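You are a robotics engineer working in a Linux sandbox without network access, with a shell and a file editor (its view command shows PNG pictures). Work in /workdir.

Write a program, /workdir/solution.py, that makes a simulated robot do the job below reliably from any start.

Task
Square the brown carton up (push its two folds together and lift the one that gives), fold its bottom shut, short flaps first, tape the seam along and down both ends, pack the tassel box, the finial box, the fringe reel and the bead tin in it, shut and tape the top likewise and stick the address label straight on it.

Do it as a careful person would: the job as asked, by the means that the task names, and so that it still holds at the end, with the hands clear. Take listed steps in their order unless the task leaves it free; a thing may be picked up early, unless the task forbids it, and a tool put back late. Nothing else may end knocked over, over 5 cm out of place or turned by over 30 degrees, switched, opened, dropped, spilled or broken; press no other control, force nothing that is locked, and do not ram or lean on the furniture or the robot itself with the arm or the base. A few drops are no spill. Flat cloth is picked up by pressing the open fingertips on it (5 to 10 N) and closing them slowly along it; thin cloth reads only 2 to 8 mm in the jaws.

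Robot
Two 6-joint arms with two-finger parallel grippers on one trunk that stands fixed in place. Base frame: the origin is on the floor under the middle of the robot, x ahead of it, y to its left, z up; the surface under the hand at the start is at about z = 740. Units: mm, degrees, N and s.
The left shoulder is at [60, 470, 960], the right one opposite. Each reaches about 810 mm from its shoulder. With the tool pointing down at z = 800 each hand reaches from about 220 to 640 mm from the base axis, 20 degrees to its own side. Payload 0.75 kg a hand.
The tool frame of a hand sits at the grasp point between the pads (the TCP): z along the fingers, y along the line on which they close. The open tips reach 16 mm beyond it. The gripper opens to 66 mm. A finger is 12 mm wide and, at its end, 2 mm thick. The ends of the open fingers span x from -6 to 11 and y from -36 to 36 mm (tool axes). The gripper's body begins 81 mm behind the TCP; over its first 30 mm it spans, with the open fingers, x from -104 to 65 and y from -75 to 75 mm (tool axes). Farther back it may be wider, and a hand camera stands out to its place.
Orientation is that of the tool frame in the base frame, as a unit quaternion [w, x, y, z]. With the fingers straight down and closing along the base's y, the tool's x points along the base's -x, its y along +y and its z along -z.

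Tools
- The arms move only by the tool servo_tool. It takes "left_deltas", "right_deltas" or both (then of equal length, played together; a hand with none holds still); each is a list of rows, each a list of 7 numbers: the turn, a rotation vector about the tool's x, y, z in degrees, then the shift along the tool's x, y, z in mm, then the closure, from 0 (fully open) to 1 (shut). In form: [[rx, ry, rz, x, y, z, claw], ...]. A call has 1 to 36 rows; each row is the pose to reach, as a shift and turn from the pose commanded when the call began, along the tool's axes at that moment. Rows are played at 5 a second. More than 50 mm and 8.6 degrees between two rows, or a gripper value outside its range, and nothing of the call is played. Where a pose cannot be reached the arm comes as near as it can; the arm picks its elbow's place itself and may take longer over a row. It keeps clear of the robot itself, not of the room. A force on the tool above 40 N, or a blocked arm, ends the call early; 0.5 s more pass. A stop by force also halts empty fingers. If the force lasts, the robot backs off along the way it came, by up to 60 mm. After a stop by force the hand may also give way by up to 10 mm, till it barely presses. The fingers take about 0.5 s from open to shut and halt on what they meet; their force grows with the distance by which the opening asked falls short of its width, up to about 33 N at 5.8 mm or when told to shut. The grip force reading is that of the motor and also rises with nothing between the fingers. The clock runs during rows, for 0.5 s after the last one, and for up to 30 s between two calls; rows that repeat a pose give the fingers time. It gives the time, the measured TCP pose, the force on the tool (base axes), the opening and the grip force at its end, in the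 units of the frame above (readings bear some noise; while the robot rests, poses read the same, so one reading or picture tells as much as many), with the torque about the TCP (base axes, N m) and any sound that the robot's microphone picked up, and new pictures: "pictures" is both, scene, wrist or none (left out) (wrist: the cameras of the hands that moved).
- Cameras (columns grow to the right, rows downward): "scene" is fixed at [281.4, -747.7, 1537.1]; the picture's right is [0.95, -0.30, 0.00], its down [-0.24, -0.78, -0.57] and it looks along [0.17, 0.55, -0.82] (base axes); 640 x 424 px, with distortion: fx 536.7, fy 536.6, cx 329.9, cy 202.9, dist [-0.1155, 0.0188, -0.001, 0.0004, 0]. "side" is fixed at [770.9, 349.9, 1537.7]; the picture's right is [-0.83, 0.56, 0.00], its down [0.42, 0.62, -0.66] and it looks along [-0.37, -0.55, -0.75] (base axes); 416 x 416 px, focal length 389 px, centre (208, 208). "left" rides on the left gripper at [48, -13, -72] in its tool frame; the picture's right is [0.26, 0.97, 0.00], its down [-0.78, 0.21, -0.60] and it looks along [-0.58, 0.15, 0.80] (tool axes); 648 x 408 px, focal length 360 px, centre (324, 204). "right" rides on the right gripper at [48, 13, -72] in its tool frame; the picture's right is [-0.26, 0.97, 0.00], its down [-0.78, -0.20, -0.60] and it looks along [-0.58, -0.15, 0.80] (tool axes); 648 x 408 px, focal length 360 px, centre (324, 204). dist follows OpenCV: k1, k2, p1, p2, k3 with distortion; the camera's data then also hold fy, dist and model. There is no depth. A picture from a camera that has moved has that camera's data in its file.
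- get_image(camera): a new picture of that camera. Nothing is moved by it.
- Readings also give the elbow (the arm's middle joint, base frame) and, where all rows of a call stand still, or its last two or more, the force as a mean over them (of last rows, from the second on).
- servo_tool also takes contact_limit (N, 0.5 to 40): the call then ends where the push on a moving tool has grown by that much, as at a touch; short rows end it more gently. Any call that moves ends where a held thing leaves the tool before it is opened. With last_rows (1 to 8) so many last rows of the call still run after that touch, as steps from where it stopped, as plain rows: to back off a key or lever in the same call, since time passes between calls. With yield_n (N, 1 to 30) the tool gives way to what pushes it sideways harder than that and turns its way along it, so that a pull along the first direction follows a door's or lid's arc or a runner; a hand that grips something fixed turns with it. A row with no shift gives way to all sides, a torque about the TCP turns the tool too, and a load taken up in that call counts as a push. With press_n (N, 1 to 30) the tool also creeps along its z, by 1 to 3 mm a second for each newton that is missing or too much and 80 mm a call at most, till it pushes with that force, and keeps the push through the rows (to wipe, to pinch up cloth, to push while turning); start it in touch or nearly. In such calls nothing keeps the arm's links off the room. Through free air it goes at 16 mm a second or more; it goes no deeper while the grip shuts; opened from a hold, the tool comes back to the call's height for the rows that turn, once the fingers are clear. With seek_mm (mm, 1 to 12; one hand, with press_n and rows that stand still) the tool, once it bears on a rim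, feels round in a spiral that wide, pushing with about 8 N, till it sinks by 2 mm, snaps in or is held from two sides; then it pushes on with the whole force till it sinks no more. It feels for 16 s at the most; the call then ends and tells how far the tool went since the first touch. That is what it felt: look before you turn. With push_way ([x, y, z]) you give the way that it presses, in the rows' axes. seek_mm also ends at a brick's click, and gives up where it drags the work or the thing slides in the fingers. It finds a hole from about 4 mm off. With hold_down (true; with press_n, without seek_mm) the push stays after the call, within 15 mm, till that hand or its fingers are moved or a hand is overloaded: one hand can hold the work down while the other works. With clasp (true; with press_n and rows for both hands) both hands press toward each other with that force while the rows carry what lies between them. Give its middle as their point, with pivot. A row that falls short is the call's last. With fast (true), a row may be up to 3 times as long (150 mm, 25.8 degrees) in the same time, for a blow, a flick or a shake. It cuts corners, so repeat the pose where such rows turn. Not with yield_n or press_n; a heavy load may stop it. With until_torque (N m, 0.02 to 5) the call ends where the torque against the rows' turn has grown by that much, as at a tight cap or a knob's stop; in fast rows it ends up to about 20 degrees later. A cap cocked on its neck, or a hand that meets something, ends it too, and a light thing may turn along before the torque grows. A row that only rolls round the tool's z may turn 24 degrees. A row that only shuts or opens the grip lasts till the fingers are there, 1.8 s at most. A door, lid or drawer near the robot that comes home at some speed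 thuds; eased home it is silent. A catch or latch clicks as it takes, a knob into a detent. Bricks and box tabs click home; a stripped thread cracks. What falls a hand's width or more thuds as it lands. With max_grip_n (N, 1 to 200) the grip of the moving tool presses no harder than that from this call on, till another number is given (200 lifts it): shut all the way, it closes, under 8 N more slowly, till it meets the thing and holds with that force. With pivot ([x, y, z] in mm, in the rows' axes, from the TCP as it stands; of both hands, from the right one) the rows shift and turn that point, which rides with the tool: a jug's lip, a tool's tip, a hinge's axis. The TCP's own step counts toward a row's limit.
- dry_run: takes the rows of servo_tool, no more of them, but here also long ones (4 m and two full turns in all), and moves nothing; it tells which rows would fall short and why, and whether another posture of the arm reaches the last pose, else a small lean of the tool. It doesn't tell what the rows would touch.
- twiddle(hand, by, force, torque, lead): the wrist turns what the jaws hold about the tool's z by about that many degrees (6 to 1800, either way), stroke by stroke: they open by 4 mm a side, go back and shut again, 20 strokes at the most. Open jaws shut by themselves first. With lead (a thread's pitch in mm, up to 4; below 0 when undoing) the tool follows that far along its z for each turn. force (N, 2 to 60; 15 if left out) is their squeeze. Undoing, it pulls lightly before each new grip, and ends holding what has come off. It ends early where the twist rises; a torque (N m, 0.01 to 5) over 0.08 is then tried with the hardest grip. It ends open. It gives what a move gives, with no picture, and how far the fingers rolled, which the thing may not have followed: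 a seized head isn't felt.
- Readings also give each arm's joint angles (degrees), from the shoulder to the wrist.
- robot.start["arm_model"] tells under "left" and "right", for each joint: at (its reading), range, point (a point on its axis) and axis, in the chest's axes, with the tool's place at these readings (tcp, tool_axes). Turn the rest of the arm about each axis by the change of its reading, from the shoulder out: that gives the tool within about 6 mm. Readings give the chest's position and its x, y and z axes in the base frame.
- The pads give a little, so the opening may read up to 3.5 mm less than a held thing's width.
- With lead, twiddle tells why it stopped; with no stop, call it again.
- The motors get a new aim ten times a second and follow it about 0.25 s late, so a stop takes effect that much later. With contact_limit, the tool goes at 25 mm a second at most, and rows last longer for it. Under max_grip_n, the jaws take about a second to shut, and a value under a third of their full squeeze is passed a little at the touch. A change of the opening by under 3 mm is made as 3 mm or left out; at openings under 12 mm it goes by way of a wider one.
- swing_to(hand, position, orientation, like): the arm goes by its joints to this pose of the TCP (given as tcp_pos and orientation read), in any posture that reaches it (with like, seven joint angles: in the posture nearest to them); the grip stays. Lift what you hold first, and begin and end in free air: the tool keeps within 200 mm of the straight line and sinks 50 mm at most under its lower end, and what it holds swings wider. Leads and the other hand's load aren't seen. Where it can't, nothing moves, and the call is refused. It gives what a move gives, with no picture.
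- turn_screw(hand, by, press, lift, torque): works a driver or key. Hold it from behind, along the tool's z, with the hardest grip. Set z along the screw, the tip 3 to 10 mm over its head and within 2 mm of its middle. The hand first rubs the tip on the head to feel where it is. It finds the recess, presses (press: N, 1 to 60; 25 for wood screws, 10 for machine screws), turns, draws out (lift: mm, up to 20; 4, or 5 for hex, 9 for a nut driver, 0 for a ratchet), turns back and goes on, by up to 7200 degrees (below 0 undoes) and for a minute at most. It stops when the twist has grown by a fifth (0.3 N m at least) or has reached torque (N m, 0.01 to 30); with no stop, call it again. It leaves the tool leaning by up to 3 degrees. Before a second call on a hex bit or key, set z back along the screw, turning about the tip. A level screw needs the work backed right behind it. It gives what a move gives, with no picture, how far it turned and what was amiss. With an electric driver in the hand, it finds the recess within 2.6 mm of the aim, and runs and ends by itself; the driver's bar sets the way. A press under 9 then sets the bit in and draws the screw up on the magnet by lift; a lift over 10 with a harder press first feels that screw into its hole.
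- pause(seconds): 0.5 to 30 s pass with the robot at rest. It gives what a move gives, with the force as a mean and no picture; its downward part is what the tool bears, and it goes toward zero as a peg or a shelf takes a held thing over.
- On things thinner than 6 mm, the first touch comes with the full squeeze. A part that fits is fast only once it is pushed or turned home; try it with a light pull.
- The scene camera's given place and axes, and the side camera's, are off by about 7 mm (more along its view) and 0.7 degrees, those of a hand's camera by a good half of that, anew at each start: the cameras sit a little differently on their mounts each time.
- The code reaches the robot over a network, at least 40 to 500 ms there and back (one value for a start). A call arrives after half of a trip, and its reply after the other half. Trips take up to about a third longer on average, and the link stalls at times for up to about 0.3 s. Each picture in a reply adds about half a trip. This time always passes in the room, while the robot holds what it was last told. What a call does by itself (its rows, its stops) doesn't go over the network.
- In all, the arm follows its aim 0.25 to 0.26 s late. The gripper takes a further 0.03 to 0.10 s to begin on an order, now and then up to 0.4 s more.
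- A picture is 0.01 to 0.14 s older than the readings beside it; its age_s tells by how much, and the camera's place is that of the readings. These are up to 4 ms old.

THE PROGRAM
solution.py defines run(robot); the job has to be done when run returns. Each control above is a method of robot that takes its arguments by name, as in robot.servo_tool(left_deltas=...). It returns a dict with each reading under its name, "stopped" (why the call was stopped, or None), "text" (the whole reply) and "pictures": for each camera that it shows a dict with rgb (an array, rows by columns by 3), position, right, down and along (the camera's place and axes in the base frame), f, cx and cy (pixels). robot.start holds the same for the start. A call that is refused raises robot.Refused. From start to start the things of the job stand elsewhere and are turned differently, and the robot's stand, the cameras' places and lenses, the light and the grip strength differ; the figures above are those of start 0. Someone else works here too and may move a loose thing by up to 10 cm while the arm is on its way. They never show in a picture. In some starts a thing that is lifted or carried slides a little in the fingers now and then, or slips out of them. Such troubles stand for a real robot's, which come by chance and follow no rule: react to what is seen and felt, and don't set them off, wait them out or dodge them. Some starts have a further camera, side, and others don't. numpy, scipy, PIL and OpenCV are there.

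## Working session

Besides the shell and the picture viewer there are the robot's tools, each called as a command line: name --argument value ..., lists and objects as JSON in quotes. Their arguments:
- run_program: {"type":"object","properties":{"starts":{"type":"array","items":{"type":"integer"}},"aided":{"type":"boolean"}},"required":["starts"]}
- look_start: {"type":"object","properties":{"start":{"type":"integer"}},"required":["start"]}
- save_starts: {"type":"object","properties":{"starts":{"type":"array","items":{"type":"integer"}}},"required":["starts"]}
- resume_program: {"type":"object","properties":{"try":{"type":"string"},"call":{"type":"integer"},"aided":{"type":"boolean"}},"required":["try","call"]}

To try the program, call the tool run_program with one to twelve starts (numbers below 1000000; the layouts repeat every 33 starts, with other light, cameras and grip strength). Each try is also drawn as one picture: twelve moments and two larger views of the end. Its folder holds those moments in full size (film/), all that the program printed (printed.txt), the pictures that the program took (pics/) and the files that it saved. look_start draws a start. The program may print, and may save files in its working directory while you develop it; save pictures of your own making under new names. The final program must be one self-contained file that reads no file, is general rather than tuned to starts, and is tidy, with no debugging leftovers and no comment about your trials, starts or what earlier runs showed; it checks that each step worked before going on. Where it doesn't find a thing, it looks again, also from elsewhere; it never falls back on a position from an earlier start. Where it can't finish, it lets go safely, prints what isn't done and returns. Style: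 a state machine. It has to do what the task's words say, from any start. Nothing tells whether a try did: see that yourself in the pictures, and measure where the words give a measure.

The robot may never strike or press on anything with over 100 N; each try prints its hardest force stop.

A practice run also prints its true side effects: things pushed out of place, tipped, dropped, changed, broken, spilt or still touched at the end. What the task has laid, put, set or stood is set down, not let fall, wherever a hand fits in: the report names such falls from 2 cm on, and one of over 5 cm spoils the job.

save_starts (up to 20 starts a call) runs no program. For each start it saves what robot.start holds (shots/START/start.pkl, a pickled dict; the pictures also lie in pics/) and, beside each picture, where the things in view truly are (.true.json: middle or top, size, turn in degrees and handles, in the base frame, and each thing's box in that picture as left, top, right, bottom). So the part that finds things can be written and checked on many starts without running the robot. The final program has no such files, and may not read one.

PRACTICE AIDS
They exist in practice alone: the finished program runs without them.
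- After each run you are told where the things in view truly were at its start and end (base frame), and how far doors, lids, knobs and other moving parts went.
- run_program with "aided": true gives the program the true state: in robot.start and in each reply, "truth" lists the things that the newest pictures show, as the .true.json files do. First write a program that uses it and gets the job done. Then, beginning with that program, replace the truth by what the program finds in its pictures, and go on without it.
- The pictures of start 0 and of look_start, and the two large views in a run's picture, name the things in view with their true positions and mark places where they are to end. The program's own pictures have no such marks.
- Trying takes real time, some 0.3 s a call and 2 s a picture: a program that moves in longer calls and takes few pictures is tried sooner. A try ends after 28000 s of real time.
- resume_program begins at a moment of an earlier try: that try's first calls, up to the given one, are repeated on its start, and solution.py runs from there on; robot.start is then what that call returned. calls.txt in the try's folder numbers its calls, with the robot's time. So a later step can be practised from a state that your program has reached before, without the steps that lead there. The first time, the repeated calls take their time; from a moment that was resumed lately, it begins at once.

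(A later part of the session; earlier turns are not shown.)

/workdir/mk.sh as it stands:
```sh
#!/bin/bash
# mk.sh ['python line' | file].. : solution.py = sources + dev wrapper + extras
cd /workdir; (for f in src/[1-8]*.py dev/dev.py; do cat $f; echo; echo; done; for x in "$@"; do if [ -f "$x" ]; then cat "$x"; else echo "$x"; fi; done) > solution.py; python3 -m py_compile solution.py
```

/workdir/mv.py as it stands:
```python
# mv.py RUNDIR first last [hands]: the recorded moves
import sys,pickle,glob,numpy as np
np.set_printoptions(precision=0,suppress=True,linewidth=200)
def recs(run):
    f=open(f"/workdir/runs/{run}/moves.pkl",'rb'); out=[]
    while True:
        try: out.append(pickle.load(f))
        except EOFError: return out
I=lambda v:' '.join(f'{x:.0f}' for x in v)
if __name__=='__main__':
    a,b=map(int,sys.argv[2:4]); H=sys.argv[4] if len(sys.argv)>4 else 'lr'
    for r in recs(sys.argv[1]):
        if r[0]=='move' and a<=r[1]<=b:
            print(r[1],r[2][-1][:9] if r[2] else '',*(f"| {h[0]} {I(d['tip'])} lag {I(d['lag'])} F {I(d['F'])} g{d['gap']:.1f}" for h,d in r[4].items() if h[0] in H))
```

```bash
cd /workdir && cut -c1-170 runs/099_start211/log.txt; python3 mv.py 099_start211 152 175 | cut -c1-200
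```

```text
[130] resumed 098_start211 130
[130] == tape bottom t=308
[134]    see carton [ 393.3 -162.   137.1   87.3   90.    90.    88.4   88.5] off None  cpu0.2 ? None
[134]     is_shut True
[134]    see carton [ 393.3 -162.   137.1   87.3   90.    90.    87.9   88.6] off None  cpu0.1 ? None
[138]    see tape gun [ 530.7 -611.8   22.5] off None  cpu0.0 
[148]     feel_handle -1.1266089284507643
[160]    ! ['tape_seam'] ['heard: rip']
[160] tape: the tape gun does not roll along the seam
[162]    ! [] ['heard: rip']
[165] == tape bottom t=382
[165] == put_gun_back bottom t=382
[172] == check_tape bottom t=405
[176]    see carton [ 358.8 -142.   135.8   89.9   55.6   90.    53.6   90. ] off None  cpu0.2 ? None
[176]     is_shut False
[176]    see carton [ 358.8 -142.   135.8   89.9   55.6   90.    53.6   90. ] off None  cpu0.1 ? None
[176] == fold_long bottom t=414
[185]    see carton [ 380.5 -149.5  130.9   91.7   55.2   90.    55.3   90. ] off None  cpu0.1 ? None
[193] == tape bottom t=459
[197]    see carton [ 385.3 -163.1  134.5   87.6   89.3   90.    90.    89.3] off None  cpu0.2 ? None
[197]     is_shut True
[197]    see carton [ 385.3 -163.1  134.5   87.6   89.3   90.    90.    89.2] off None  cpu0.1 ? None
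[201]    see tape gun [ 549.9 -608.3   22.1] off None  cpu0.0 
[204]    see tape gun [ 549.9 -608.6   22. ] off None  cpu0.0 
[214]     feel_handle -0.9062605093813545
[221]    ! ['tape_seam'] ['heard: rip']
[222]    ! ['tape_seam'] ['heard: rip']
[223]    ! ['tape_seam'] ['heard: rip']
[224]    ! ['tape_seam'] ['heard: rip']
[226]    ! ['tape_seam'] ['heard: rip, rip, rip']
[228]    ! ['tape_seam'] ['heard: rip, rip, rip']
[230]    ! ['tape_seam'] ['heard: rip']
[232]    ! ['tape_seam'] ['heard: rip']
[233]    ! ['tape_seam'] ['heard: rip']
[234]    ! ['tape_seam'] ['heard: snap']
[234]     tape_seam True
[234] == put_gun_back bottom t=552
[241] == check_tape bottom t=573
[245]    see carton [ 390.  -157.1  135.1   87.9   91.1   90.    87.8   90. ] off None  cpu0.2 ? None
[245]     is_shut True
[245]    see carton [ 390.  -157.2  135.1   87.9   91.1   90.    87.7   90. ] off None  cpu0.1 ? None
[247]     tape_share 1.0
[247] == turn_over bottom t=585
[247] STOPPED
152 take_gun | l 348 -112 933 lag 8 5 -1 F 2 1 19 g41.8 | r 502 -643 998 lag 1 -1 -2 F 9 -6 -8 g21.8
153 tape_seam | l 348 -112 933 lag 8 5 -1 F 3 1 18 g41.8 | r 566 -296 1169 lag -1 3 -1 F -18 -3 -15 g21.8
154 tape_seam | l 348 -112 933 lag 8 5 -1 F 3 0 18 g41.8 | r 625 -344 989 lag 1 2 -2 F 0 1 -0 g21.8
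155 tape_seam | l 348 -112 933 lag 8 5 -1 F 2 0 18 g41.8 | r 617 -339 987 lag 3 -2 -3 F 28 -7 -4 g21.8
156 tape_seam | l 348 -112 933 lag 8 5 -1 F 2 1 18 g41.8 | r 622 -340 996 lag -0 1 -1 F -20 -0 -9 g22.0
157 tape_seam | l 348 -112 933 lag 8 5 -1 F 1 1 19 g41.8 | r 632 -351 1007 lag 1 -0 -2 F -17 -0 -7 g22.0
158 tape_seam | l 347 -113 933 lag 6 4 -1 F 3 -0 18 g41.8 | r 615 -346 1047 lag 10 -12 -5 F 29 -5 2 g22.2
159 tape_seam | l 348 -113 933 lag 7 5 -1 F 2 -0 18 g41.8 | r 501 -234 1132 lag 3 -1 -3 F 14 5 3 g21.8
160 tape_seam | l 332 -118 932 lag -8 -1 -2 F -3 2 23 g41.5 | r 452 -200 1115 lag 46 -60 -8 F 25 -4 -0 g27.2
161  | l 326 -109 946 lag 2 -0 -2 F 6 -14 2 g41.5 | r 442 -209 1127 lag 2 -7 -2 F 1 1 -9 g22.5
162  | l 324 -110 987 lag -0 -1 -3 F 5 -15 -0 g41.5 | r 442 -209 1127 lag 2 -7 -2 F 1 2 -9 g21.8
164  | l 324 -110 987 lag 0 -1 0 F 0 -1 0 g41.5 | r 442 -209 1128 lag 2 -6 -2 F 1 0 -6 g21.8
166  | l 340 380 1003 lag -0 -0 3 F 7 -3 3 g64.5 | r 443 -209 1128 lag 1 -1 1 F 1 -1 -2 g21.8
167 return_gu | l 339 380 1003 lag -1 0 3 F 5 -3 1 g64.5 | r 499 -644 1001 lag -2 -4 0 F 2 -0 0 g21.8
168 return_gu | l 338 380 1002 lag -2 0 2 F 4 -2 1 g64.5 | r 503 -644 780 lag 2 -3 7 F -7 5 3 g22.0
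169 return_gu | l 338 380 1002 lag -2 0 2 F 4 -2 2 g64.5 | r 503 -645 762 lag 2 -3 5 F -7 6 4 g21.8
170 return_gu | l 338 380 1002 lag -2 0 2 F 4 -2 1 g64.5 | r 505 -645 757 lag 3 -3 14 F -6 4 11 g21.8
171 return_gu | l 338 380 1002 lag -2 0 2 F 3 -1 0 g64.5 | r 502 -647 749 lag 1 -5 1 F -2 1 4 g66.0
172 return_gu | l 338 380 1002 lag -2 0 2 F 3 -2 0 g64.5 | r 500 -645 949 lag -1 -2 -1 F 8 -6 -3 g66.0
174 look_from | l 362 122 1137 lag -0 1 0 F -8 8 -8 g64.5 | r 361 -446 1136 lag 0 -0 -1 F -2 -1 -7 g66.0
```

```bash
cd /workdir && : > dev/resume.txt; ./mk.sh "CFG['peek']=False" && tail -2 solution.py; cp -r src /tmp/src_099
```

```text
CFG['peek']=False
```

run_program --starts '[220,221,222,223,224,225,226,227,228,229,230,231]'

```text
start 220: the program ran to its end; ended at 894 s after 393 calls; force stops 0; side effects: none; picture: runs/100_start220/film.png
truly, at the start (base frame, mm): brown carton middle [488.0, -203.0, 742.0], turned -90.0 degrees; tassel box middle [344.0, 185.0, 755.0], turned -87.0 degrees; brown carton inside top [444.0, -203.0, 828.0], turned -90.0 degrees; finial box middle [306.0, -26.0, 757.0], turned -134.0 degrees; fringe reel middle [427.0, 155.0, 759.0], turned 146.0 degrees; bead tin middle [440.0, -11.0, 757.0], turned -25.0 degrees; address label middle [552.0, 68.0, 815.0], turned -64.0 degrees; brown carton front bottom flap middle [395.0, -203.0, 742.0], turned to 0.0 degrees (shut 90.0, open 0.0); brown carton left bottom flap middle [398.0, -168.0, 749.0], turned to 0.0 degrees (shut 90.0, open 0.0); brown carton back bottom flap middle [395.0, -373.0, 752.0], turned to 0.0 degrees (shut 90.0, open 0.0); brown carton left wall middle [488.0, -168.0, 749.0], turned to 2.0 degrees (shut 90.0, open 0.0);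 brown carton back wall middle [489.0, -373.0, 752.0], turned to 178.0 degrees (shut 90.0, open 0.0); brown carton right bottom flap middle [399.0, -408.0, 745.0], turned to -0.0 degrees (shut 90.0, open 0.0); brown carton left top flap middle [578.0, -168.0, 749.0], turned to 0.0 degrees (shut 90.0, open 0.0); brown carton front top flap middle [582.0, -203.0, 742.0], turned to 0.0 degrees (shut 90.0, open 0.0); brown carton back top flap middle [583.0, -373.0, 752.0], turned to 0.0 degrees (shut 90.0, open 0.0)
truly, at the end (base frame, mm): brown carton middle [453.0, -145.0, 792.0], turned -50.0 degrees; tassel box middle [415.0, -176.0, 762.0], turned -51.0 degrees; brown carton inside top [386.0, -201.0, 748.0], turned -50.0 degrees; finial box middle [357.0, -226.0, 763.0], turned -50.0 degrees; fringe reel middle [424.0, -173.0, 796.0], turned 123.0 degrees; bead tin middle [354.0, -225.0, 797.0], turned -35.0 degrees; address label middle [409.0, -165.0, 845.0], turned -141.0 degrees; red tape gun middle [444.0, -561.0, 769.0], turned -9.0 degrees; brown carton right top flap middle [436.0, -259.0, 839.0], turned to 90.0 degrees (shut 90.0, open 0.0); brown carton back top flap middle [350.0, -226.0, 843.0], turned to 90.2 degrees (shut 90.0, open 0.0); brown carton right wall middle [463.0, -293.0, 792.0], turned to 91.4 degrees (shut 90.0, open 0.0); brown carton back wall middle [317.0, -253.0, 792.0], turned to 88.6 degrees (shut 90.0, open 0.0); brown carton front top flap middle [420.0, -173.0, 843.0], turned to 90.3 degrees (shut 90.0, open 0.0); brown carton left top flap middle [333.0, -140.0, 838.0], turned to 91.1 degrees (shut 90.0, open 0.0); brown carton back bottom flap middle [350.0, -226.0, 742.0], turned to 90.0 degrees (shut 90.0, open 0.0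)
truly, parts that move: brown carton front bottom flap turns from 90 (shut) to 0 (open) degrees: 0 at the start, 0 to 90.3 on the way, 90 at the end; brown carton left bottom flap turns from 90 (shut) to 0 (open) degrees: 0 at the start, 0 to 167.2 on the way, 89.7 at the end; brown carton back bottom flap turns from 90 (shut) to 0 (open) degrees: 0 at the start, 0 to 90.3 on the way, 90 at the end; brown carton left wall turns from 90 (shut) to 0 (open) degrees: 2 at the start, 2 to 135 on the way, 91.4 at the end; brown carton back wall turns from 90 (shut) to 0 (open) degrees: 178 at the start, 45 to 178 on the way, 88.6 at the end; brown carton right bottom flap turns from 90 (shut) to 0 (open) degrees: -0 at the start, -0 to 159.2 on the way, 89.7 at the end; brown carton left top flap turns from 90 (shut) to 0 (open) degrees: 0 at the start, 0 to 167.3 on the way, 91.1 at the end; brown carton front top flap turns from 90 (shut) to 0 (open) degrees: 0 at the start, 0 to 90.3 on the way, 90.3 at the end

start 221: the program ran to its end; ended at 936 s after 355 calls; force stops 0; side effects: none; picture: runs/100_start221/film.png
truly, at the start (base frame, mm): tassel box middle [335.0, -30.0, 755.0], turned -139.0 degrees; brown carton inside top [457.0, -227.0, 828.0], turned -117.0 degrees; finial box middle [332.0, 206.0, 757.0], turned 67.0 degrees; fringe reel middle [471.0, -45.0, 759.0], turned -34.0 degrees; bead tin middle [544.0, 176.0, 757.0], turned 83.0 degrees; address label middle [597.0, 9.0, 815.0], turned -109.0 degrees; brown carton back wall middle [420.0, -398.0, 752.0], turned to 178.0 degrees (shut 90.0, open 0.0); brown carton back bottom flap middle [336.0, -356.0, 752.0], turned to 0.0 degrees (shut 90.0, open 0.0); brown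 carton left wall middle [512.0, -215.0, 749.0], turned to 2.0 degrees (shut 90.0, open 0.0); brown carton front bottom flap middle [413.0, -204.0, 742.0], turned to 0.0 degrees (shut 90.0, open 0.0); brown carton left bottom flap middle [432.0, -175.0, 749.0], turned to 0.0 degrees (shut 90.0, open 0.0); brown carton right wall middle [404.0, -430.0, 745.0], turned to 2.0 degrees (shut 90.0, open 0.0); brown carton back top flap middle [504.0, -441.0, 752.0], turned to 0.0 degrees (shut 90.0, open 0.0); brown carton front top flap middle [580.0, -289.0, 742.0], turned to 0.0 degrees (shut 90.0, open 0.0); brown carton left top flap middle [593.0, -256.0, 749.0], turned to 0.0 degrees (shut 90.0, open 0.0); label feeder middle [622.0, 0.0, 777.0], turned -109.0 degrees
truly, at the end (base frame, mm): brown carton middle [452.0, -94.0, 792.0], turned -41.0 degrees; tassel box middle [418.0, -132.0, 762.0], turned -42.0 degrees; brown carton inside top [395.0, -160.0, 748.0], turned -41.0 degrees; finial box middle [367.0, -186.0, 764.0], turned -44.0 degrees; bead tin middle [371.0, -186.0, 799.0], turned 70.0 degrees; address label middle [411.0, -120.0, 845.0], turned -131.0 degrees; brown carton back top flap middle [362.0, -189.0, 843.0], turned to 90.3 degrees (shut 90.0, open 0.0); brown carton right top flap middle [453.0, -208.0, 839.0], turned to 90.0 degrees (shut 90.0, open 0.0); brown carton back wall middle [334.0, -222.0, 792.0], turned to 88.2 degrees (shut 90.0, open 0.0); brown carton right wall middle [485.0, -238.0, 792.0], turned to 91.8 degrees (shut 90.0, open 0.0); brown carton front top flap middle [424.0, -127.0, 843.0], turned to 90.3 degrees (shut 90.0, open 0.0); red tape gun middle [498.0, -674.0, 769.0], turned 11.0 degrees; brown carton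 left top flap middle [333.0, -107.0, 837.0], turned to 92.3 degrees (shut 90.0, open 0.0); brown carton back bottom flap middle [362.0, -189.0, 742.0], turned to 90.0 degrees (shut 90.0, open 0.0)
truly, parts that move: brown carton back wall turns from 90 (shut) to 0 (open) degrees: 178 at the start, 45 to 178 on the way, 88.2 at the end; brown carton back bottom flap turns from 90 (shut) to 0 (open) degrees: 0 at the start, 0 to 90.3 on the way, 90 at the end; brown carton left wall turns from 90 (shut) to 0 (open) degrees: 2 at the start, 2 to 135 on the way, 91.8 at the end; brown carton front bottom flap turns from 90 (shut) to 0 (open) degrees: 0 at the start, 0 to 90.3 on the way, 90 at the end; brown carton left bottom flap turns from 90 (shut) to 0 (open) degrees: 0 at the start, 0 to 167.9 on the way, 89.7 at the end; brown carton right wall turns from 90 (shut) to 0 (open) degrees: 2 at the start, 2 to 135 on the way, 91.8 at the end; brown carton back top flap turns from 90 (shut) to 0 (open) degrees: 0 at the start, -4.6 to 90.4 on the way, 90.3 at the end; brown carton front top flap turns from 90 (shut) to 0 (open) degrees: 0 at the start, 0 to 90.3 on the way, 90.3 at the end

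start 222: the program ran to its end; ended at 910 s after 357 calls; force stops 0; side effects: none; picture: runs/100_start222/film.png
truly, at the start (base frame, mm): tassel box middle [323.0, 69.0, 755.0], turned -7.0 degrees; brown carton inside top [392.0, -151.0, 828.0], turned -53.0 degrees; finial box middle [342.0, 225.0, 757.0], turned -44.0 degrees; fringe reel middle [454.0, 134.0, 759.0], turned 110.0 degrees; bead tin middle [508.0, 231.0, 757.0], turned 77.0 degrees; address label middle [566.0, 109.0, 815.0], turned -112.0 degrees; brown carton left bottom flap middle [334.0, -150.0, 749.0], turned to 0.0 degrees (shut 90.0, open 0.0); brown carton front bottom flap middle [352.0, -180.0, 742.0], turned to 0.0 degrees (shut 90.0, open 0.0); brown carton left wall middle [407.0, -96.0, 749.0], turned to 2.0 degrees (shut 90.0, open 0.0); label feeder middle [590.0, 99.0, 777.0], turned -112.0 degrees; brown carton left top flap middle [479.0, -42.0, 749.0], turned to 0.0 degrees (shut 90.0, open 0.0); brown carton front top flap middle [503.0, -68.0, 742.0], turned to 0.0 degrees (shut 90.0, open 0.0); brown carton back bottom flap middle [454.0, -317.0, 752.0], turned to 0.0 degrees (shut 90.0, open 0.0); brown carton back wall middle [529.0, -260.0, 752.0], turned to 178.0 degrees (shut 90.0, open 0.0); brown carton right bottom flap middle [478.0, -342.0, 745.0], turned to -0.0 degrees (shut 90.0, open 0.0); brown carton back top flap middle [604.0, -204.0, 752.0], turned to 0.0 degrees (shut 90.0, open 0.0)
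truly, at the end (base frame, mm): brown carton middle [449.0, -95.0, 792.0], turned -46.0 degrees; tassel box middle [418.0, -121.0, 762.0], turned -49.0 degrees; brown carton inside top [387.0, -155.0, 748.0], turned -46.0 degrees; finial box middle [357.0, -181.0, 763.0], turned -48.0 degrees; fringe reel middle [421.0, -120.0, 796.0], turned 87.0 degrees; bead tin middle [357.0, -178.0, 797.0], turned 58.0 degrees; address label middle [405.0, -117.0, 845.0], turned -137.0 degrees; brown carton right top flap middle [440.0, -209.0, 839.0], turned to 90.0 degrees (shut 90.0, open 0.0); brown carton back top flap middle [351.0, -181.0, 843.0], turned to 90.3 degrees (shut 90.0, open 0.0); red tape gun middle [501.0, -501.0, 769.0], turned 11.0 degrees; brown carton right wall middle [469.0, -241.0, 792.0], turned to 91.7 degrees (shut 90.0, open 0.0); brown carton back wall middle [320.0, -211.0, 792.0], turned to 88.3 degrees (shut 90.0, open 0.0); brown carton front top flap middle [418.0, -125.0, 843.0], turned to 90.3 degrees (shut 90.0, open 0.0); brown carton left top flap middle [330.0, -97.0, 838.0], turned to 92.0 degrees (shut 90.0, open 0.0); brown carton back bottom flap middle [351.0, -181.0, 742.0], turned to 90.0 degrees (shut 90.0, open 0.0)
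truly, parts that move: brown carton left bottom flap turns from 90 (shut) to 0 (open) degrees: 0 at the start, 0 to 167.7 on the way, 89.7 at the end; brown carton front bottom flap turns from 90 (shut) to 0 (open) degrees: 0 at the start, 0 to 90.3 on the way, 90 at the end; brown carton left wall turns from 90 (shut) to 0 (open) degrees: 2 at the start, 2 to 135 on the way, 91.7 at the end; brown carton left top flap turns from 90 (shut) to 0 (open) degrees: 0 at the start, 0 to 167.7 on the way, 92 at the end; brown carton front top flap turns from 90 (shut) to 0 (open) degrees: 0 at the start, 0 to 90.3 on the way, 90.3 at the end; brown carton back bottom flap turns from 90 (shut) to 0 (open) degrees: 0 at the start, 0 to 90.3 on the way, 90 at the end; brown carton back wall turns from 90 (shut) to 0 (open) degrees: 178 at the start, 45 to 178 on the way, 88.3 at the end; brown carton right bottom flap turns from 90 (shut) to 0 (open) degrees: -0 at the start, -0 to 159.5 on the way, 89.7 at the end

start 223: the program ran to its end; ended at 917 s after 370 calls; force stops 0; side effects: none; picture: runs/100_start223/film.png
truly, at the start (base frame, mm): brown carton middle [499.0, -219.0, 742.0], turned -82.0 degrees; tassel box middle [427.0, -44.0, 755.0], turned 4.0 degrees; brown carton inside top [455.0, -225.0, 828.0], turned -82.0 degrees; finial box middle [363.0, 68.0, 757.0], turned -5.0 degrees; fringe reel middle [467.0, 58.0, 759.0], turned -42.0 degrees; bead tin middle [448.0, 163.0, 757.0], turned 58.0 degrees; address label middle [568.0, 107.0, 815.0], turned -94.0 degrees; brown carton back bottom flap middle [429.0, -400.0, 752.0], turned to 0.0 degrees (shut 90.0, open 0.0); brown carton front bottom flap middle [406.0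, -231.0, 742.0], turned to 0.0 degrees (shut 90.0, open 0.0); brown carton back wall middle [522.0, -387.0, 752.0], turned to 178.0 degrees (shut 90.0, open 0.0); brown carton right bottom flap middle [437.0, -434.0, 745.0], turned to -0.0 degrees (shut 90.0, open 0.0); brown carton left bottom flap middle [405.0, -196.0, 749.0], turned to 0.0 degrees (shut 90.0, open 0.0); brown carton right wall middle [526.0, -422.0, 745.0], turned to 2.0 degrees (shut 90.0, open 0.0); brown carton left wall middle [495.0, -184.0, 749.0], turned to 2.0 degrees (shut 90.0, open 0.0); brown carton back top flap middle [615.0, -375.0, 752.0], turned to 0.0 degrees (shut 90.0, open 0.0); brown carton front top flap middle [592.0, -206.0, 742.0], turned to 0.0 degrees (shut 90.0, open 0.0)
truly, at the end (base frame, mm): brown carton middle [443.0, -93.0, 792.0], turned -43.0 degrees; tassel box middle [413.0, -124.0, 762.0], turned 141.0 degrees; brown carton inside top [384.0, -156.0, 748.0], turned -43.0 degrees; finial box middle [356.0, -185.0, 763.0], turned -41.0 degrees; fringe reel middle [415.0, -118.0, 796.0], turned -33.0 degrees; bead tin middle [357.0, -180.0, 797.0], turned 61.0 degrees; address label middle [401.0, -116.0, 845.0], turned -133.0 degrees; brown carton right top flap middle [441.0, -207.0, 839.0], turned to 90.1 degrees (shut 90.0, open 0.0); brown carton back top flap middle [351.0, -185.0, 843.0], turned to 90.3 degrees (shut 90.0, open 0.0); brown carton back wall middle [322.0, -217.0, 792.0], turned to 88.5 degrees (shut 90.0, open 0.0); brown carton right wall middle [472.0, -238.0, 792.0], turned to 91.5 degrees (shut 90.0, open 0.0); brown carton front top flap middle [414.0, -124.0, 843.0], turned to 90.3 degrees (shut 90.0, open 0.0); brown carton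 left top flap middle [324.0, -102.0, 838.0], turned to 91.5 degrees (shut 90.0, open 0.0); brown carton back bottom flap middle [351.0, -185.0, 742.0], turned to 90.0 degrees (shut 90.0, open 0.0)
truly, parts that move: brown carton back bottom flap turns from 90 (shut) to 0 (open) degrees: 0 at the start, 0 to 90.3 on the way, 90 at the end; brown carton front bottom flap turns from 90 (shut) to 0 (open) degrees: 0 at the start, 0 to 90.3 on the way, 90 at the end; brown carton back wall turns from 90 (shut) to 0 (open) degrees: 178 at the start, 45 to 178 on the way, 88.5 at the end; brown carton right bottom flap turns from 90 (shut) to 0 (open) degrees: -0 at the start, -0 to 158.9 on the way, 89.7 at the end; brown carton left bottom flap turns from 90 (shut) to 0 (open) degrees: 0 at the start, 0 to 167.6 on the way, 89.7 at the end; brown carton right wall turns from 90 (shut) to 0 (open) degrees: 2 at the start, 2 to 135 on the way, 91.5 at the end; brown carton left wall turns from 90 (shut) to 0 (open) degrees: 2 at the start, 2 to 135 on the way, 91.5 at the end; brown carton back top flap turns from 90 (shut) to 0 (open) degrees: 0 at the start, -4.9 to 90.3 on the way, 90.3 at the end

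start 224: the program ran to its end; ended at 896 s after 331 calls; force stops 0; side effects: none; picture: runs/100_start224/film.png
truly, at the start (base frame, mm): brown carton middle [427.0, -145.0, 742.0], turned -72.0 degrees; tassel box middle [332.0, 132.0, 755.0], turned 83.0 degrees; brown carton inside top [385.0, -159.0, 828.0], turned -72.0 degrees; finial box middle [415.0, 180.0, 757.0], turned -78.0 degrees; fringe reel middle [423.0, 72.0, 759.0], turned -78.0 degrees; bead tin middle [374.0, 295.0, 757.0], turned -62.0 degrees; address label middle [576.0, 162.0, 815.0], turned -78.0 degrees; brown carton left bottom flap middle [331.0, -139.0, 749.0], turned to 0.0 degrees (shut 90.0, open 0.0); brown carton front bottom flap middle [338.0, -174.0, 742.0], turned to 0.0 degrees (shut 90.0, open 0.0); label feeder middle [601.0, 167.0, 777.0], turned -78.0 degrees; brown carton left wall middle [416.0, -112.0, 749.0], turned to 2.0 degrees (shut 90.0, open 0.0); brown carton left top flap middle [502.0, -84.0, 749.0], turned to 0.0 degrees (shut 90.0, open 0.0); brown carton front top flap middle [516.0, -117.0, 742.0], turned to 0.0 degrees (shut 90.0, open 0.0); brown carton back bottom flap middle [390.0, -336.0, 752.0], turned to 0.0 degrees (shut 90.0, open 0.0); brown carton back wall middle [479.0, -307.0, 752.0], turned to 178.0 degrees (shut 90.0, open 0.0); brown carton right bottom flap middle [404.0, -368.0, 745.0], turned to -0.0 degrees (shut 90.0, open 0.0)
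truly, at the end (base frame, mm): brown carton middle [452.0, -92.0, 792.0], turned -47.0 degrees; tassel box middle [415.0, -126.0, 762.0], turned 132.0 degrees; brown carton inside top [389.0, -152.0, 748.0], turned -47.0 degrees; finial box middle [357.0, -178.0, 763.0], turned -49.0 degrees; fringe reel middle [418.0, -118.0, 796.0], turned -96.0 degrees; bead tin middle [360.0, -175.0, 797.0], turned -110.0 degrees; address label middle [408.0, -115.0, 845.0], turned -137.0 degrees; brown carton right top flap middle [442.0, -206.0, 839.0], turned to 90.0 degrees (shut 90.0, open 0.0); brown carton back top flap middle [353.0, -178.0, 843.0], turned to 90.3 degrees (shut 90.0, open 0.0); brown carton right wall middle [470.0, -239.0, 792.0], turned to 91.6 degrees (shut 90.0, open 0.0); brown carton back wall middle [322.0, -208.0, 792.0], turned to 88.4 degrees (shut 90.0, open 0.0); brown carton front top flap middle [420.0, -122.0, 843.0], turned to 90.3 degrees (shut 90.0, open 0.0); red tape gun middle [584.0, -529.0, 769.0], turned 14.0 degrees; label feeder middle [601.0, 167.0, 777.0], turned -78.0 degrees; brown carton left top flap middle [332.0, -94.0, 837.0], turned to 92.2 degrees (shut 90.0, open 0.0); brown carton back bottom flap middle [353.0, -178.0, 742.0], turned to 90.0 degrees (shut 90.0, open 0.0)
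truly, parts that move: brown carton left bottom flap turns from 90 (shut) to 0 (open) degrees: 0 at the start, 0 to 167.5 on the way, 89.7 at the end; brown carton front bottom flap turns from 90 (shut) to 0 (open) degrees: 0 at the start, 0 to 90.3 on the way, 90 at the end; brown carton left wall turns from 90 (shut) to 0 (open) degrees: 2 at the start, 2 to 135 on the way, 91.6 at the end; brown carton left top flap turns from 90 (shut) to 0 (open) degrees: 0 at the start, 0 to 167.4 on the way, 92.2 at the end; brown carton front top flap turns from 90 (shut) to 0 (open) degrees: 0 at the start, 0 to 90.3 on the way, 90.3 at the end; brown carton back bottom flap turns from 90 (shut) to 0 (open) degrees: 0 at the start, 0 to 90.3 on the way, 90 at the end; brown carton back wall turns from 90 (shut) to 0 (open) degrees: 178 at the start, 45 to 178 on the way, 88.4 at the end; brown carton right bottom flap turns from 90 (shut) to 0 (open) degrees: -0 at the start, -0 to 159.1 on the way, 89.7 at the end

start 225: the program ran to its end; ended at 796 s after 345 calls; force stops 0; side effects: none; picture: runs/100_start225/film.png
truly, at the start (base frame, mm): brown carton middle [485.0, -65.0, 742.0], turned -90.0 degrees; tassel box middle [370.0, 140.0, 755.0], turned -2.0 degrees; brown carton inside top [440.0, -65.0, 828.0], turned -90.0 degrees; finial box middle [375.0, 242.0, 757.0], turned 161.0 degrees; fringe reel middle [391.0, 317.0, 759.0], turned 93.0 degrees; bead tin middle [496.0, 156.0, 757.0], turned -42.0 degrees; address label middle [590.0, 180.0, 815.0], turned -90.0 degrees; brown carton front bottom flap middle [391.0, -65.0, 742.0], turned to 0.0 degrees (shut 90.0, open 0.0); brown carton left bottom flap middle [395.0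, -30.0, 749.0], turned to 0.0 degrees (shut 90.0, open 0.0); brown carton back bottom flap middle [391.0, -235.0, 752.0], turned to 0.0 degrees (shut 90.0, open 0.0); label feeder middle [616.0, 180.0, 777.0], turned -90.0 degrees; brown carton right bottom flap middle [395.0, -270.0, 745.0], turned to -0.0 degrees (shut 90.0, open 0.0); brown carton left wall middle [485.0, -30.0, 749.0], turned to 2.0 degrees (shut 90.0, open 0.0); brown carton back wall middle [485.0, -235.0, 752.0], turned to 178.0 degrees (shut 90.0, open 0.0); brown carton right wall middle [485.0, -270.0, 745.0], turned to 2.0 degrees (shut 90.0, open 0.0); brown carton left top flap middle [575.0, -30.0, 749.0], turned to 0.0 degrees (shut 90.0, open 0.0)
truly, at the end (base frame, mm): brown carton middle [456.0, -92.0, 792.0], turned -43.0 degrees; tassel box middle [432.0, -122.0, 762.0], turned -50.0 degrees; brown carton inside top [397.0, -155.0, 748.0], turned -43.0 degrees; finial box middle [372.0, -180.0, 763.0], turned 136.0 degrees; fringe reel middle [431.0, -120.0, 796.0], turned 30.0 degrees; bead tin middle [367.0, -181.0, 797.0], turned -76.0 degrees; address label middle [413.0, -117.0, 845.0], turned -133.0 degrees; brown carton right top flap middle [453.0, -207.0, 839.0], turned to 90.0 degrees (shut 90.0, open 0.0); brown carton back top flap middle [364.0, -184.0, 843.0], turned to 90.3 degrees (shut 90.0, open 0.0); red tape gun middle [511.0, -487.0, 769.0], turned 4.0 degrees; brown carton back wall middle [334.0, -215.0, 792.0], turned to 88.6 degrees (shut 90.0, open 0.0); brown carton right wall middle [484.0, -237.0, 792.0], turned to 91.4 degrees (shut 90.0, open 0.0); brown carton front top flap middle [427.0, -123.0, 843.0], turned to 90.3 degrees (shut 90.0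, open 0.0); brown carton left top flap middle [337.0, -101.0, 838.0], turned to 91.3 degrees (shut 90.0, open 0.0); label feeder middle [616.0, 180.0, 777.0], turned -90.0 degrees; brown carton back bottom flap middle [364.0, -184.0, 742.0], turned to 90.0 degrees (shut 90.0, open 0.0)
truly, parts that move: brown carton front bottom flap turns from 90 (shut) to 0 (open) degrees: 0 at the start, 0 to 90.3 on the way, 90 at the end; brown carton left bottom flap turns from 90 (shut) to 0 (open) degrees: 0 at the start, 0 to 167.9 on the way, 89.7 at the end; brown carton back bottom flap turns from 90 (shut) to 0 (open) degrees: 0 at the start, 0 to 90.3 on the way, 90 at the end; brown carton right bottom flap turns from 90 (shut) to 0 (open) degrees: -0 at the start, -0 to 159.2 on the way, 89.7 at the end; brown carton left wall turns from 90 (shut) to 0 (open) degrees: 2 at the start, 2 to 135 on the way, 91.4 at the end; brown carton back wall turns from 90 (shut) to 0 (open) degrees: 178 at the start, 45 to 178 on the way, 88.6 at the end; brown carton right wall turns from 90 (shut) to 0 (open) degrees: 2 at the start, 2 to 135 on the way, 91.4 at the end; brown carton left top flap turns from 90 (shut) to 0 (open) degrees: 0 at the start, 0 to 167.8 on the way, 91.3 at the end

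start 226: the program ran to its end; ended at 897 s after 349 calls; force stops 0; side effects: none; picture: runs/100_start226/film.png
truly, at the start (base frame, mm): brown carton middle [403.0, -65.0, 742.0], turned -101.0 degrees; tassel box middle [431.0, 427.0, 755.0], turned -74.0 degrees; brown carton inside top [359.0, -56.0, 828.0], turned -101.0 degrees; finial box middle [323.0, 230.0, 757.0], turned 92.0 degrees; fringe reel middle [439.0, 157.0, 759.0], turned -64.0 degrees; bead tin middle [446.0, 307.0, 757.0], turned -159.0 degrees; address label middle [555.0, 230.0, 815.0], turned -110.0 degrees; brown carton left bottom flap middle [322.0, -12.0, 749.0], turned to 0.0 degrees (shut 90.0, open 0.0); brown carton front bottom flap middle [311.0, -46.0, 742.0], turned to 0.0 degrees (shut 90.0, open 0.0); brown carton left wall middle [410.0, -30.0, 749.0], turned to 2.0 degrees (shut 90.0, open 0.0); brown carton back bottom flap middle [277.0, -212.0, 752.0], turned to 0.0 degrees (shut 90.0, open 0.0); label feeder middle [579.0, 222.0, 777.0], turned -110.0 degrees; brown carton back wall middle [369.0, -231.0, 752.0], turned to 178.0 degrees (shut 90.0, open 0.0); brown carton right bottom flap middle [274.0, -247.0, 745.0], turned to -0.0 degrees (shut 90.0, open 0.0); brown carton left top flap middle [498.0, -48.0, 749.0], turned to 0.0 degrees (shut 90.0, open 0.0); brown carton front top flap middle [495.0, -83.0, 742.0], turned to 0.0 degrees (shut 90.0, open 0.0)
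truly, at the end (base frame, mm): brown carton middle [446.0, -78.0, 792.0], turned -46.0 degrees; tassel box middle [410.0, -115.0, 762.0], turned -48.0 degrees; brown carton inside top [384.0, -139.0, 748.0], turned -46.0 degrees; finial box middle [357.0, -167.0, 763.0], turned 134.0 degrees; fringe reel middle [414.0, -105.0, 796.0], turned -150.0 degrees; bead tin middle [355.0, -162.0, 797.0], turned 171.0 degrees; address label middle [406.0, -99.0, 845.0], turned -135.0 degrees; red tape gun middle [419.0, -462.0, 769.0], turned 4.0 degrees; brown carton right top flap middle [438.0, -192.0, 839.0], turned to 90.1 degrees (shut 90.0, open 0.0); brown carton back top flap middle [349.0, -166.0, 843.0], turned to 90.3 degrees (shut 90.0, open 0.0); brown carton right wall middle [467.0, -224.0, 792.0], turned to 91.7 degrees (shut 90.0, open 0.0); brown carton back wall middle [318.0, -196.0, 792.0], turned to 88.3 degrees (shut 90.0, open 0.0); label feeder middle [579.0, 222.0, 777.0], turned -110.0 degrees; brown carton front top flap middle [415.0, -108.0, 843.0], turned to 90.3 degrees (shut 90.0, open 0.0); brown carton left top flap middle [326.0, -82.0, 838.0], turned to 92.1 degrees (shut 90.0, open 0.0); brown carton back bottom flap middle [349.0, -166.0, 742.0], turned to 90.0 degrees (shut 90.0, open 0.0)
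truly, parts that move: brown carton left bottom flap turns from 90 (shut) to 0 (open) degrees: 0 at the start, 0 to 167.7 on the way, 89.7 at the end; brown carton front bottom flap turns from 90 (shut) to 0 (open) degrees: 0 at the start, 0 to 90.3 on the way, 90 at the end; brown carton left wall turns from 90 (shut) to 0 (open) degrees: 2 at the start, 2 to 135 on the way, 91.7 at the end; brown carton back bottom flap turns from 90 (shut) to 0 (open) degrees: 0 at the start, 0 to 90.3 on the way, 90 at the end; brown carton back wall turns from 90 (shut) to 0 (open) degrees: 178 at the start, 45 to 178 on the way, 88.3 at the end; brown carton right bottom flap turns from 90 (shut) to 0 (open) degrees: -0 at the start, -0 to 159 on the way, 89.7 at the end; brown carton left top flap turns from 90 (shut) to 0 (open) degrees: 0 at the start, 0 to 168 on the way, 92.1 at the end; brown carton front top flap turns from 90 (shut) to 0 (open) degrees: 0 at the start, 0 to 90.3 on the way, 90.3 at the end

start 227: the program ran to its end; ended at 679 s after 273 calls; force stops 5, the hardest at 40 N; side effects: none; picture: runs/100_start227/film.png
truly, at the start (base frame, mm): brown carton middle [480.0, -251.0, 742.0], turned -94.0 degrees; tassel box middle [322.0, -15.0, 755.0], turned -108.0 degrees; brown carton inside top [435.0, -248.0, 828.0], turned -94.0 degrees; finial box middle [421.0, 93.0, 757.0], turned -32.0 degrees; fringe reel middle [488.0, -47.0, 759.0], turned -94.0 degrees; bead tin middle [423.0, 197.0, 757.0], turned -37.0 degrees; address label middle [516.0, 69.0, 815.0], turned -86.0 degrees; brown carton left bottom flap middle [392.0, -210.0, 749.0], turned to 0.0 degrees (shut 90.0, open 0.0); brown carton front bottom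 flap middle [386.0, -245.0, 742.0], turned to 0.0 degrees (shut 90.0, open 0.0); label feeder middle [542.0, 70.0, 777.0], turned -86.0 degrees; brown carton left wall middle [482.0, -216.0, 749.0], turned to 2.0 degrees (shut 90.0, open 0.0); brown carton back bottom flap middle [375.0, -414.0, 752.0], turned to 0.0 degrees (shut 90.0, open 0.0); brown carton back wall middle [469.0, -420.0, 752.0], turned to 178.0 degrees (shut 90.0, open 0.0); brown carton right bottom flap middle [377.0, -450.0, 745.0], turned to -0.0 degrees (shut 90.0, open 0.0); brown carton left top flap middle [572.0, -222.0, 749.0], turned to 0.0 degrees (shut 90.0, open 0.0); brown carton front top flap middle [574.0, -257.0, 742.0], turned to 0.0 degrees (shut 90.0, open 0.0)
truly, at the end (base frame, mm): brown carton middle [436.0, -29.0, 792.0], turned -57.0 degrees; tassel box middle [389.0, -57.0, 762.0], turned -57.0 degrees; brown carton inside top [363.0, -76.0, 748.0], turned -57.0 degrees; finial box middle [326.0, 271.0, 757.0], turned -48.0 degrees; fringe reel middle [514.0, 205.0, 759.0], turned -137.0 degrees; bead tin middle [423.0, 197.0, 757.0], turned -37.0 degrees; address label middle [516.0, 69.0, 815.0], turned -86.0 degrees; brown carton right top flap middle [427.0, -176.0, 882.0], turned to -0.0 degrees (shut 90.0, open 0.0); brown carton back top flap middle [287.0, -118.0, 886.0], turned to 0.8 degrees (shut 90.0, open 0.0); brown carton right wall middle [427.0, -176.0, 792.0], turned to 92.0 degrees (shut 90.0, open 0.0); brown carton left top flap middle [295.0, 28.0, 882.0], turned to -0.0 degrees (shut 90.0, open 0.0); brown carton back wall middle [287.0, -118.0, 792.0], turned to 88.0 degrees (shut 90.0, open 0.0); brown carton front top flap middle [435.0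, -29.0, 886.0], turned to 0.7 degrees (shut 90.0, open 0.0); brown carton left wall middle [295.0, 28.0, 792.0], turned to 92.0 degrees (shut 90.0, open 0.0); brown carton right bottom flap middle [405.0, -139.0, 746.0], turned to 90.0 degrees (shut 90.0, open 0.0); label feeder middle [542.0, 70.0, 777.0], turned -86.0 degrees
truly, parts that move: brown carton left bottom flap turns from 90 (shut) to 0 (open) degrees: 0 at the start, 0 to 167.5 on the way, 90 at the end; brown carton front bottom flap turns from 90 (shut) to 0 (open) degrees: 0 at the start, 0 to 90.3 on the way, 90.2 at the end; brown carton left wall turns from 90 (shut) to 0 (open) degrees: 2 at the start, 2 to 135 on the way, 92 at the end; brown carton back bottom flap turns from 90 (shut) to 0 (open) degrees: 0 at the start, 0 to 90.3 on the way, 90.3 at the end; brown carton back wall turns from 90 (shut) to 0 (open) degrees: 178 at the start, 45 to 178 on the way, 88 at the end; brown carton right bottom flap turns from 90 (shut) to 0 (open) degrees: -0 at the start, -0 to 158.9 on the way, 90 at the end; brown carton left top flap turns from 90 (shut) to 0 (open) degrees: 0 at the start, 0 to 0 on the way, -0 at the end; brown carton front top flap turns from 90 (shut) to 0 (open) degrees: 0 at the start, 0 to 5 on the way, 0.7 at the end

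start 228: the program ran to its end; ended at 986 s after 428 calls; force stops 0; side effects: none; picture: runs/100_start228/film.png
truly, at the start (base frame, mm): brown carton middle [507.0, -44.0, 742.0], turned -97.0 degrees; tassel box middle [316.0, 107.0, 755.0], turned 5.0 degrees; brown carton inside top [462.0, -38.0, 828.0], turned -97.0 degrees; finial box middle [303.0, 250.0, 757.0], turned 81.0 degrees; fringe reel middle [420.0, 164.0, 759.0], turned -91.0 degrees; bead tin middle [430.0, 266.0, 757.0], turned 96.0 degrees; address label middle [525.0, 174.0, 815.0], turned -89.0 degrees; brown carton front bottom flap middle [414.0, -32.0, 742.0], turned to 0.0 degrees (shut 90.0, open 0.0); brown carton left bottom flap middle [422.0, 2.0, 749.0], turned to 0.0 degrees (shut 90.0, open 0.0); brown carton back bottom flap middle [392.0, -200.0, 752.0], turned to 0.0 degrees (shut 90.0, open 0.0); label feeder middle [551.0, 174.0, 777.0], turned -89.0 degrees; brown carton left wall middle [511.0, -9.0, 749.0], turned to 2.0 degrees (shut 90.0, open 0.0); brown carton back wall middle [485.0, -212.0, 752.0], turned to 178.0 degrees (shut 90.0, open 0.0); brown carton left top flap middle [600.0, -20.0, 749.0], turned to 0.0 degrees (shut 90.0, open 0.0); brown carton front top flap middle [600.0, -55.0, 742.0], turned to 0.0 degrees (shut 90.0, open 0.0); brown carton back top flap middle [579.0, -224.0, 752.0], turned to 0.0 degrees (shut 90.0, open 0.0)
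truly, at the end (base frame, mm): brown carton middle [451.0, -103.0, 792.0], turned -46.0 degrees; tassel box middle [421.0, -133.0, 762.0], turned -50.0 degrees; brown carton inside top [389.0, -163.0, 748.0], turned -46.0 degrees; finial box middle [362.0, -188.0, 763.0], turned 135.0 degrees; fringe reel middle [420.0, -131.0, 796.0], turned -2.0 degrees; bead tin middle [358.0, -189.0, 797.0], turned 80.0 degrees; address label middle [410.0, -122.0, 845.0], turned -135.0 degrees; red tape gun middle [437.0, -534.0, 769.0], turned -17.0 degrees; brown carton right top flap middle [444.0, -217.0, 839.0], turned to 90.0 degrees (shut 90.0, open 0.0); brown carton back top flap middle [355.0, -191.0, 843.0], turned to 90.2 degrees (shut 90.0, open 0.0); brown carton back wall middle [324.0, -221.0, 792.0], turned to 88.6 degrees (shut 90.0, open 0.0); brown carton right wall middle [473.0, -249.0, 792.0], turned to 91.4 degrees (shut 90.0, open 0.0); label feeder middle [551.0, 174.0, 777.0], turned -89.0 degrees; brown carton front top flap middle [421.0, -133.0, 843.0], turned to 90.3 degrees (shut 90.0, open 0.0); brown carton left top flap middle [332.0, -106.0, 838.0], turned to 91.1 degrees (shut 90.0, open 0.0); brown carton back bottom flap middle [355.0, -191.0, 742.0], turned to 90.0 degrees (shut 90.0, open 0.0)
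truly, parts that move: brown carton front bottom flap turns from 90 (shut) to 0 (open) degrees: 0 at the start, 0 to 90.3 on the way, 90 at the end; brown carton left bottom flap turns from 90 (shut) to 0 (open) degrees: 0 at the start, 0 to 167.3 on the way, 89.7 at the end; brown carton back bottom flap turns from 90 (shut) to 0 (open) degrees: 0 at the start, 0 to 90.3 on the way, 90 at the end; brown carton left wall turns from 90 (shut) to 0 (open) degrees: 2 at the start, 2 to 135 on the way, 91.4 at the end; brown carton back wall turns from 90 (shut) to 0 (open) degrees: 178 at the start, 45 to 178 on the way, 88.6 at the end; brown carton left top flap turns from 90 (shut) to 0 (open) degrees: 0 at the start, 0 to 167.5 on the way, 91.1 at the end; brown carton front top flap turns from 90 (shut) to 0 (open) degrees: 0 at the start, 0 to 90.3 on the way, 90.3 at the end; brown carton back top flap turns from 90 (shut) to 0 (open) degrees: 0 at the start, -3 to 90.3 on the way, 90.2 at the end

start 229: the program ran to its end; ended at 855 s after 343 calls; force stops 0; side effects: none; picture: runs/100_start229/film.png
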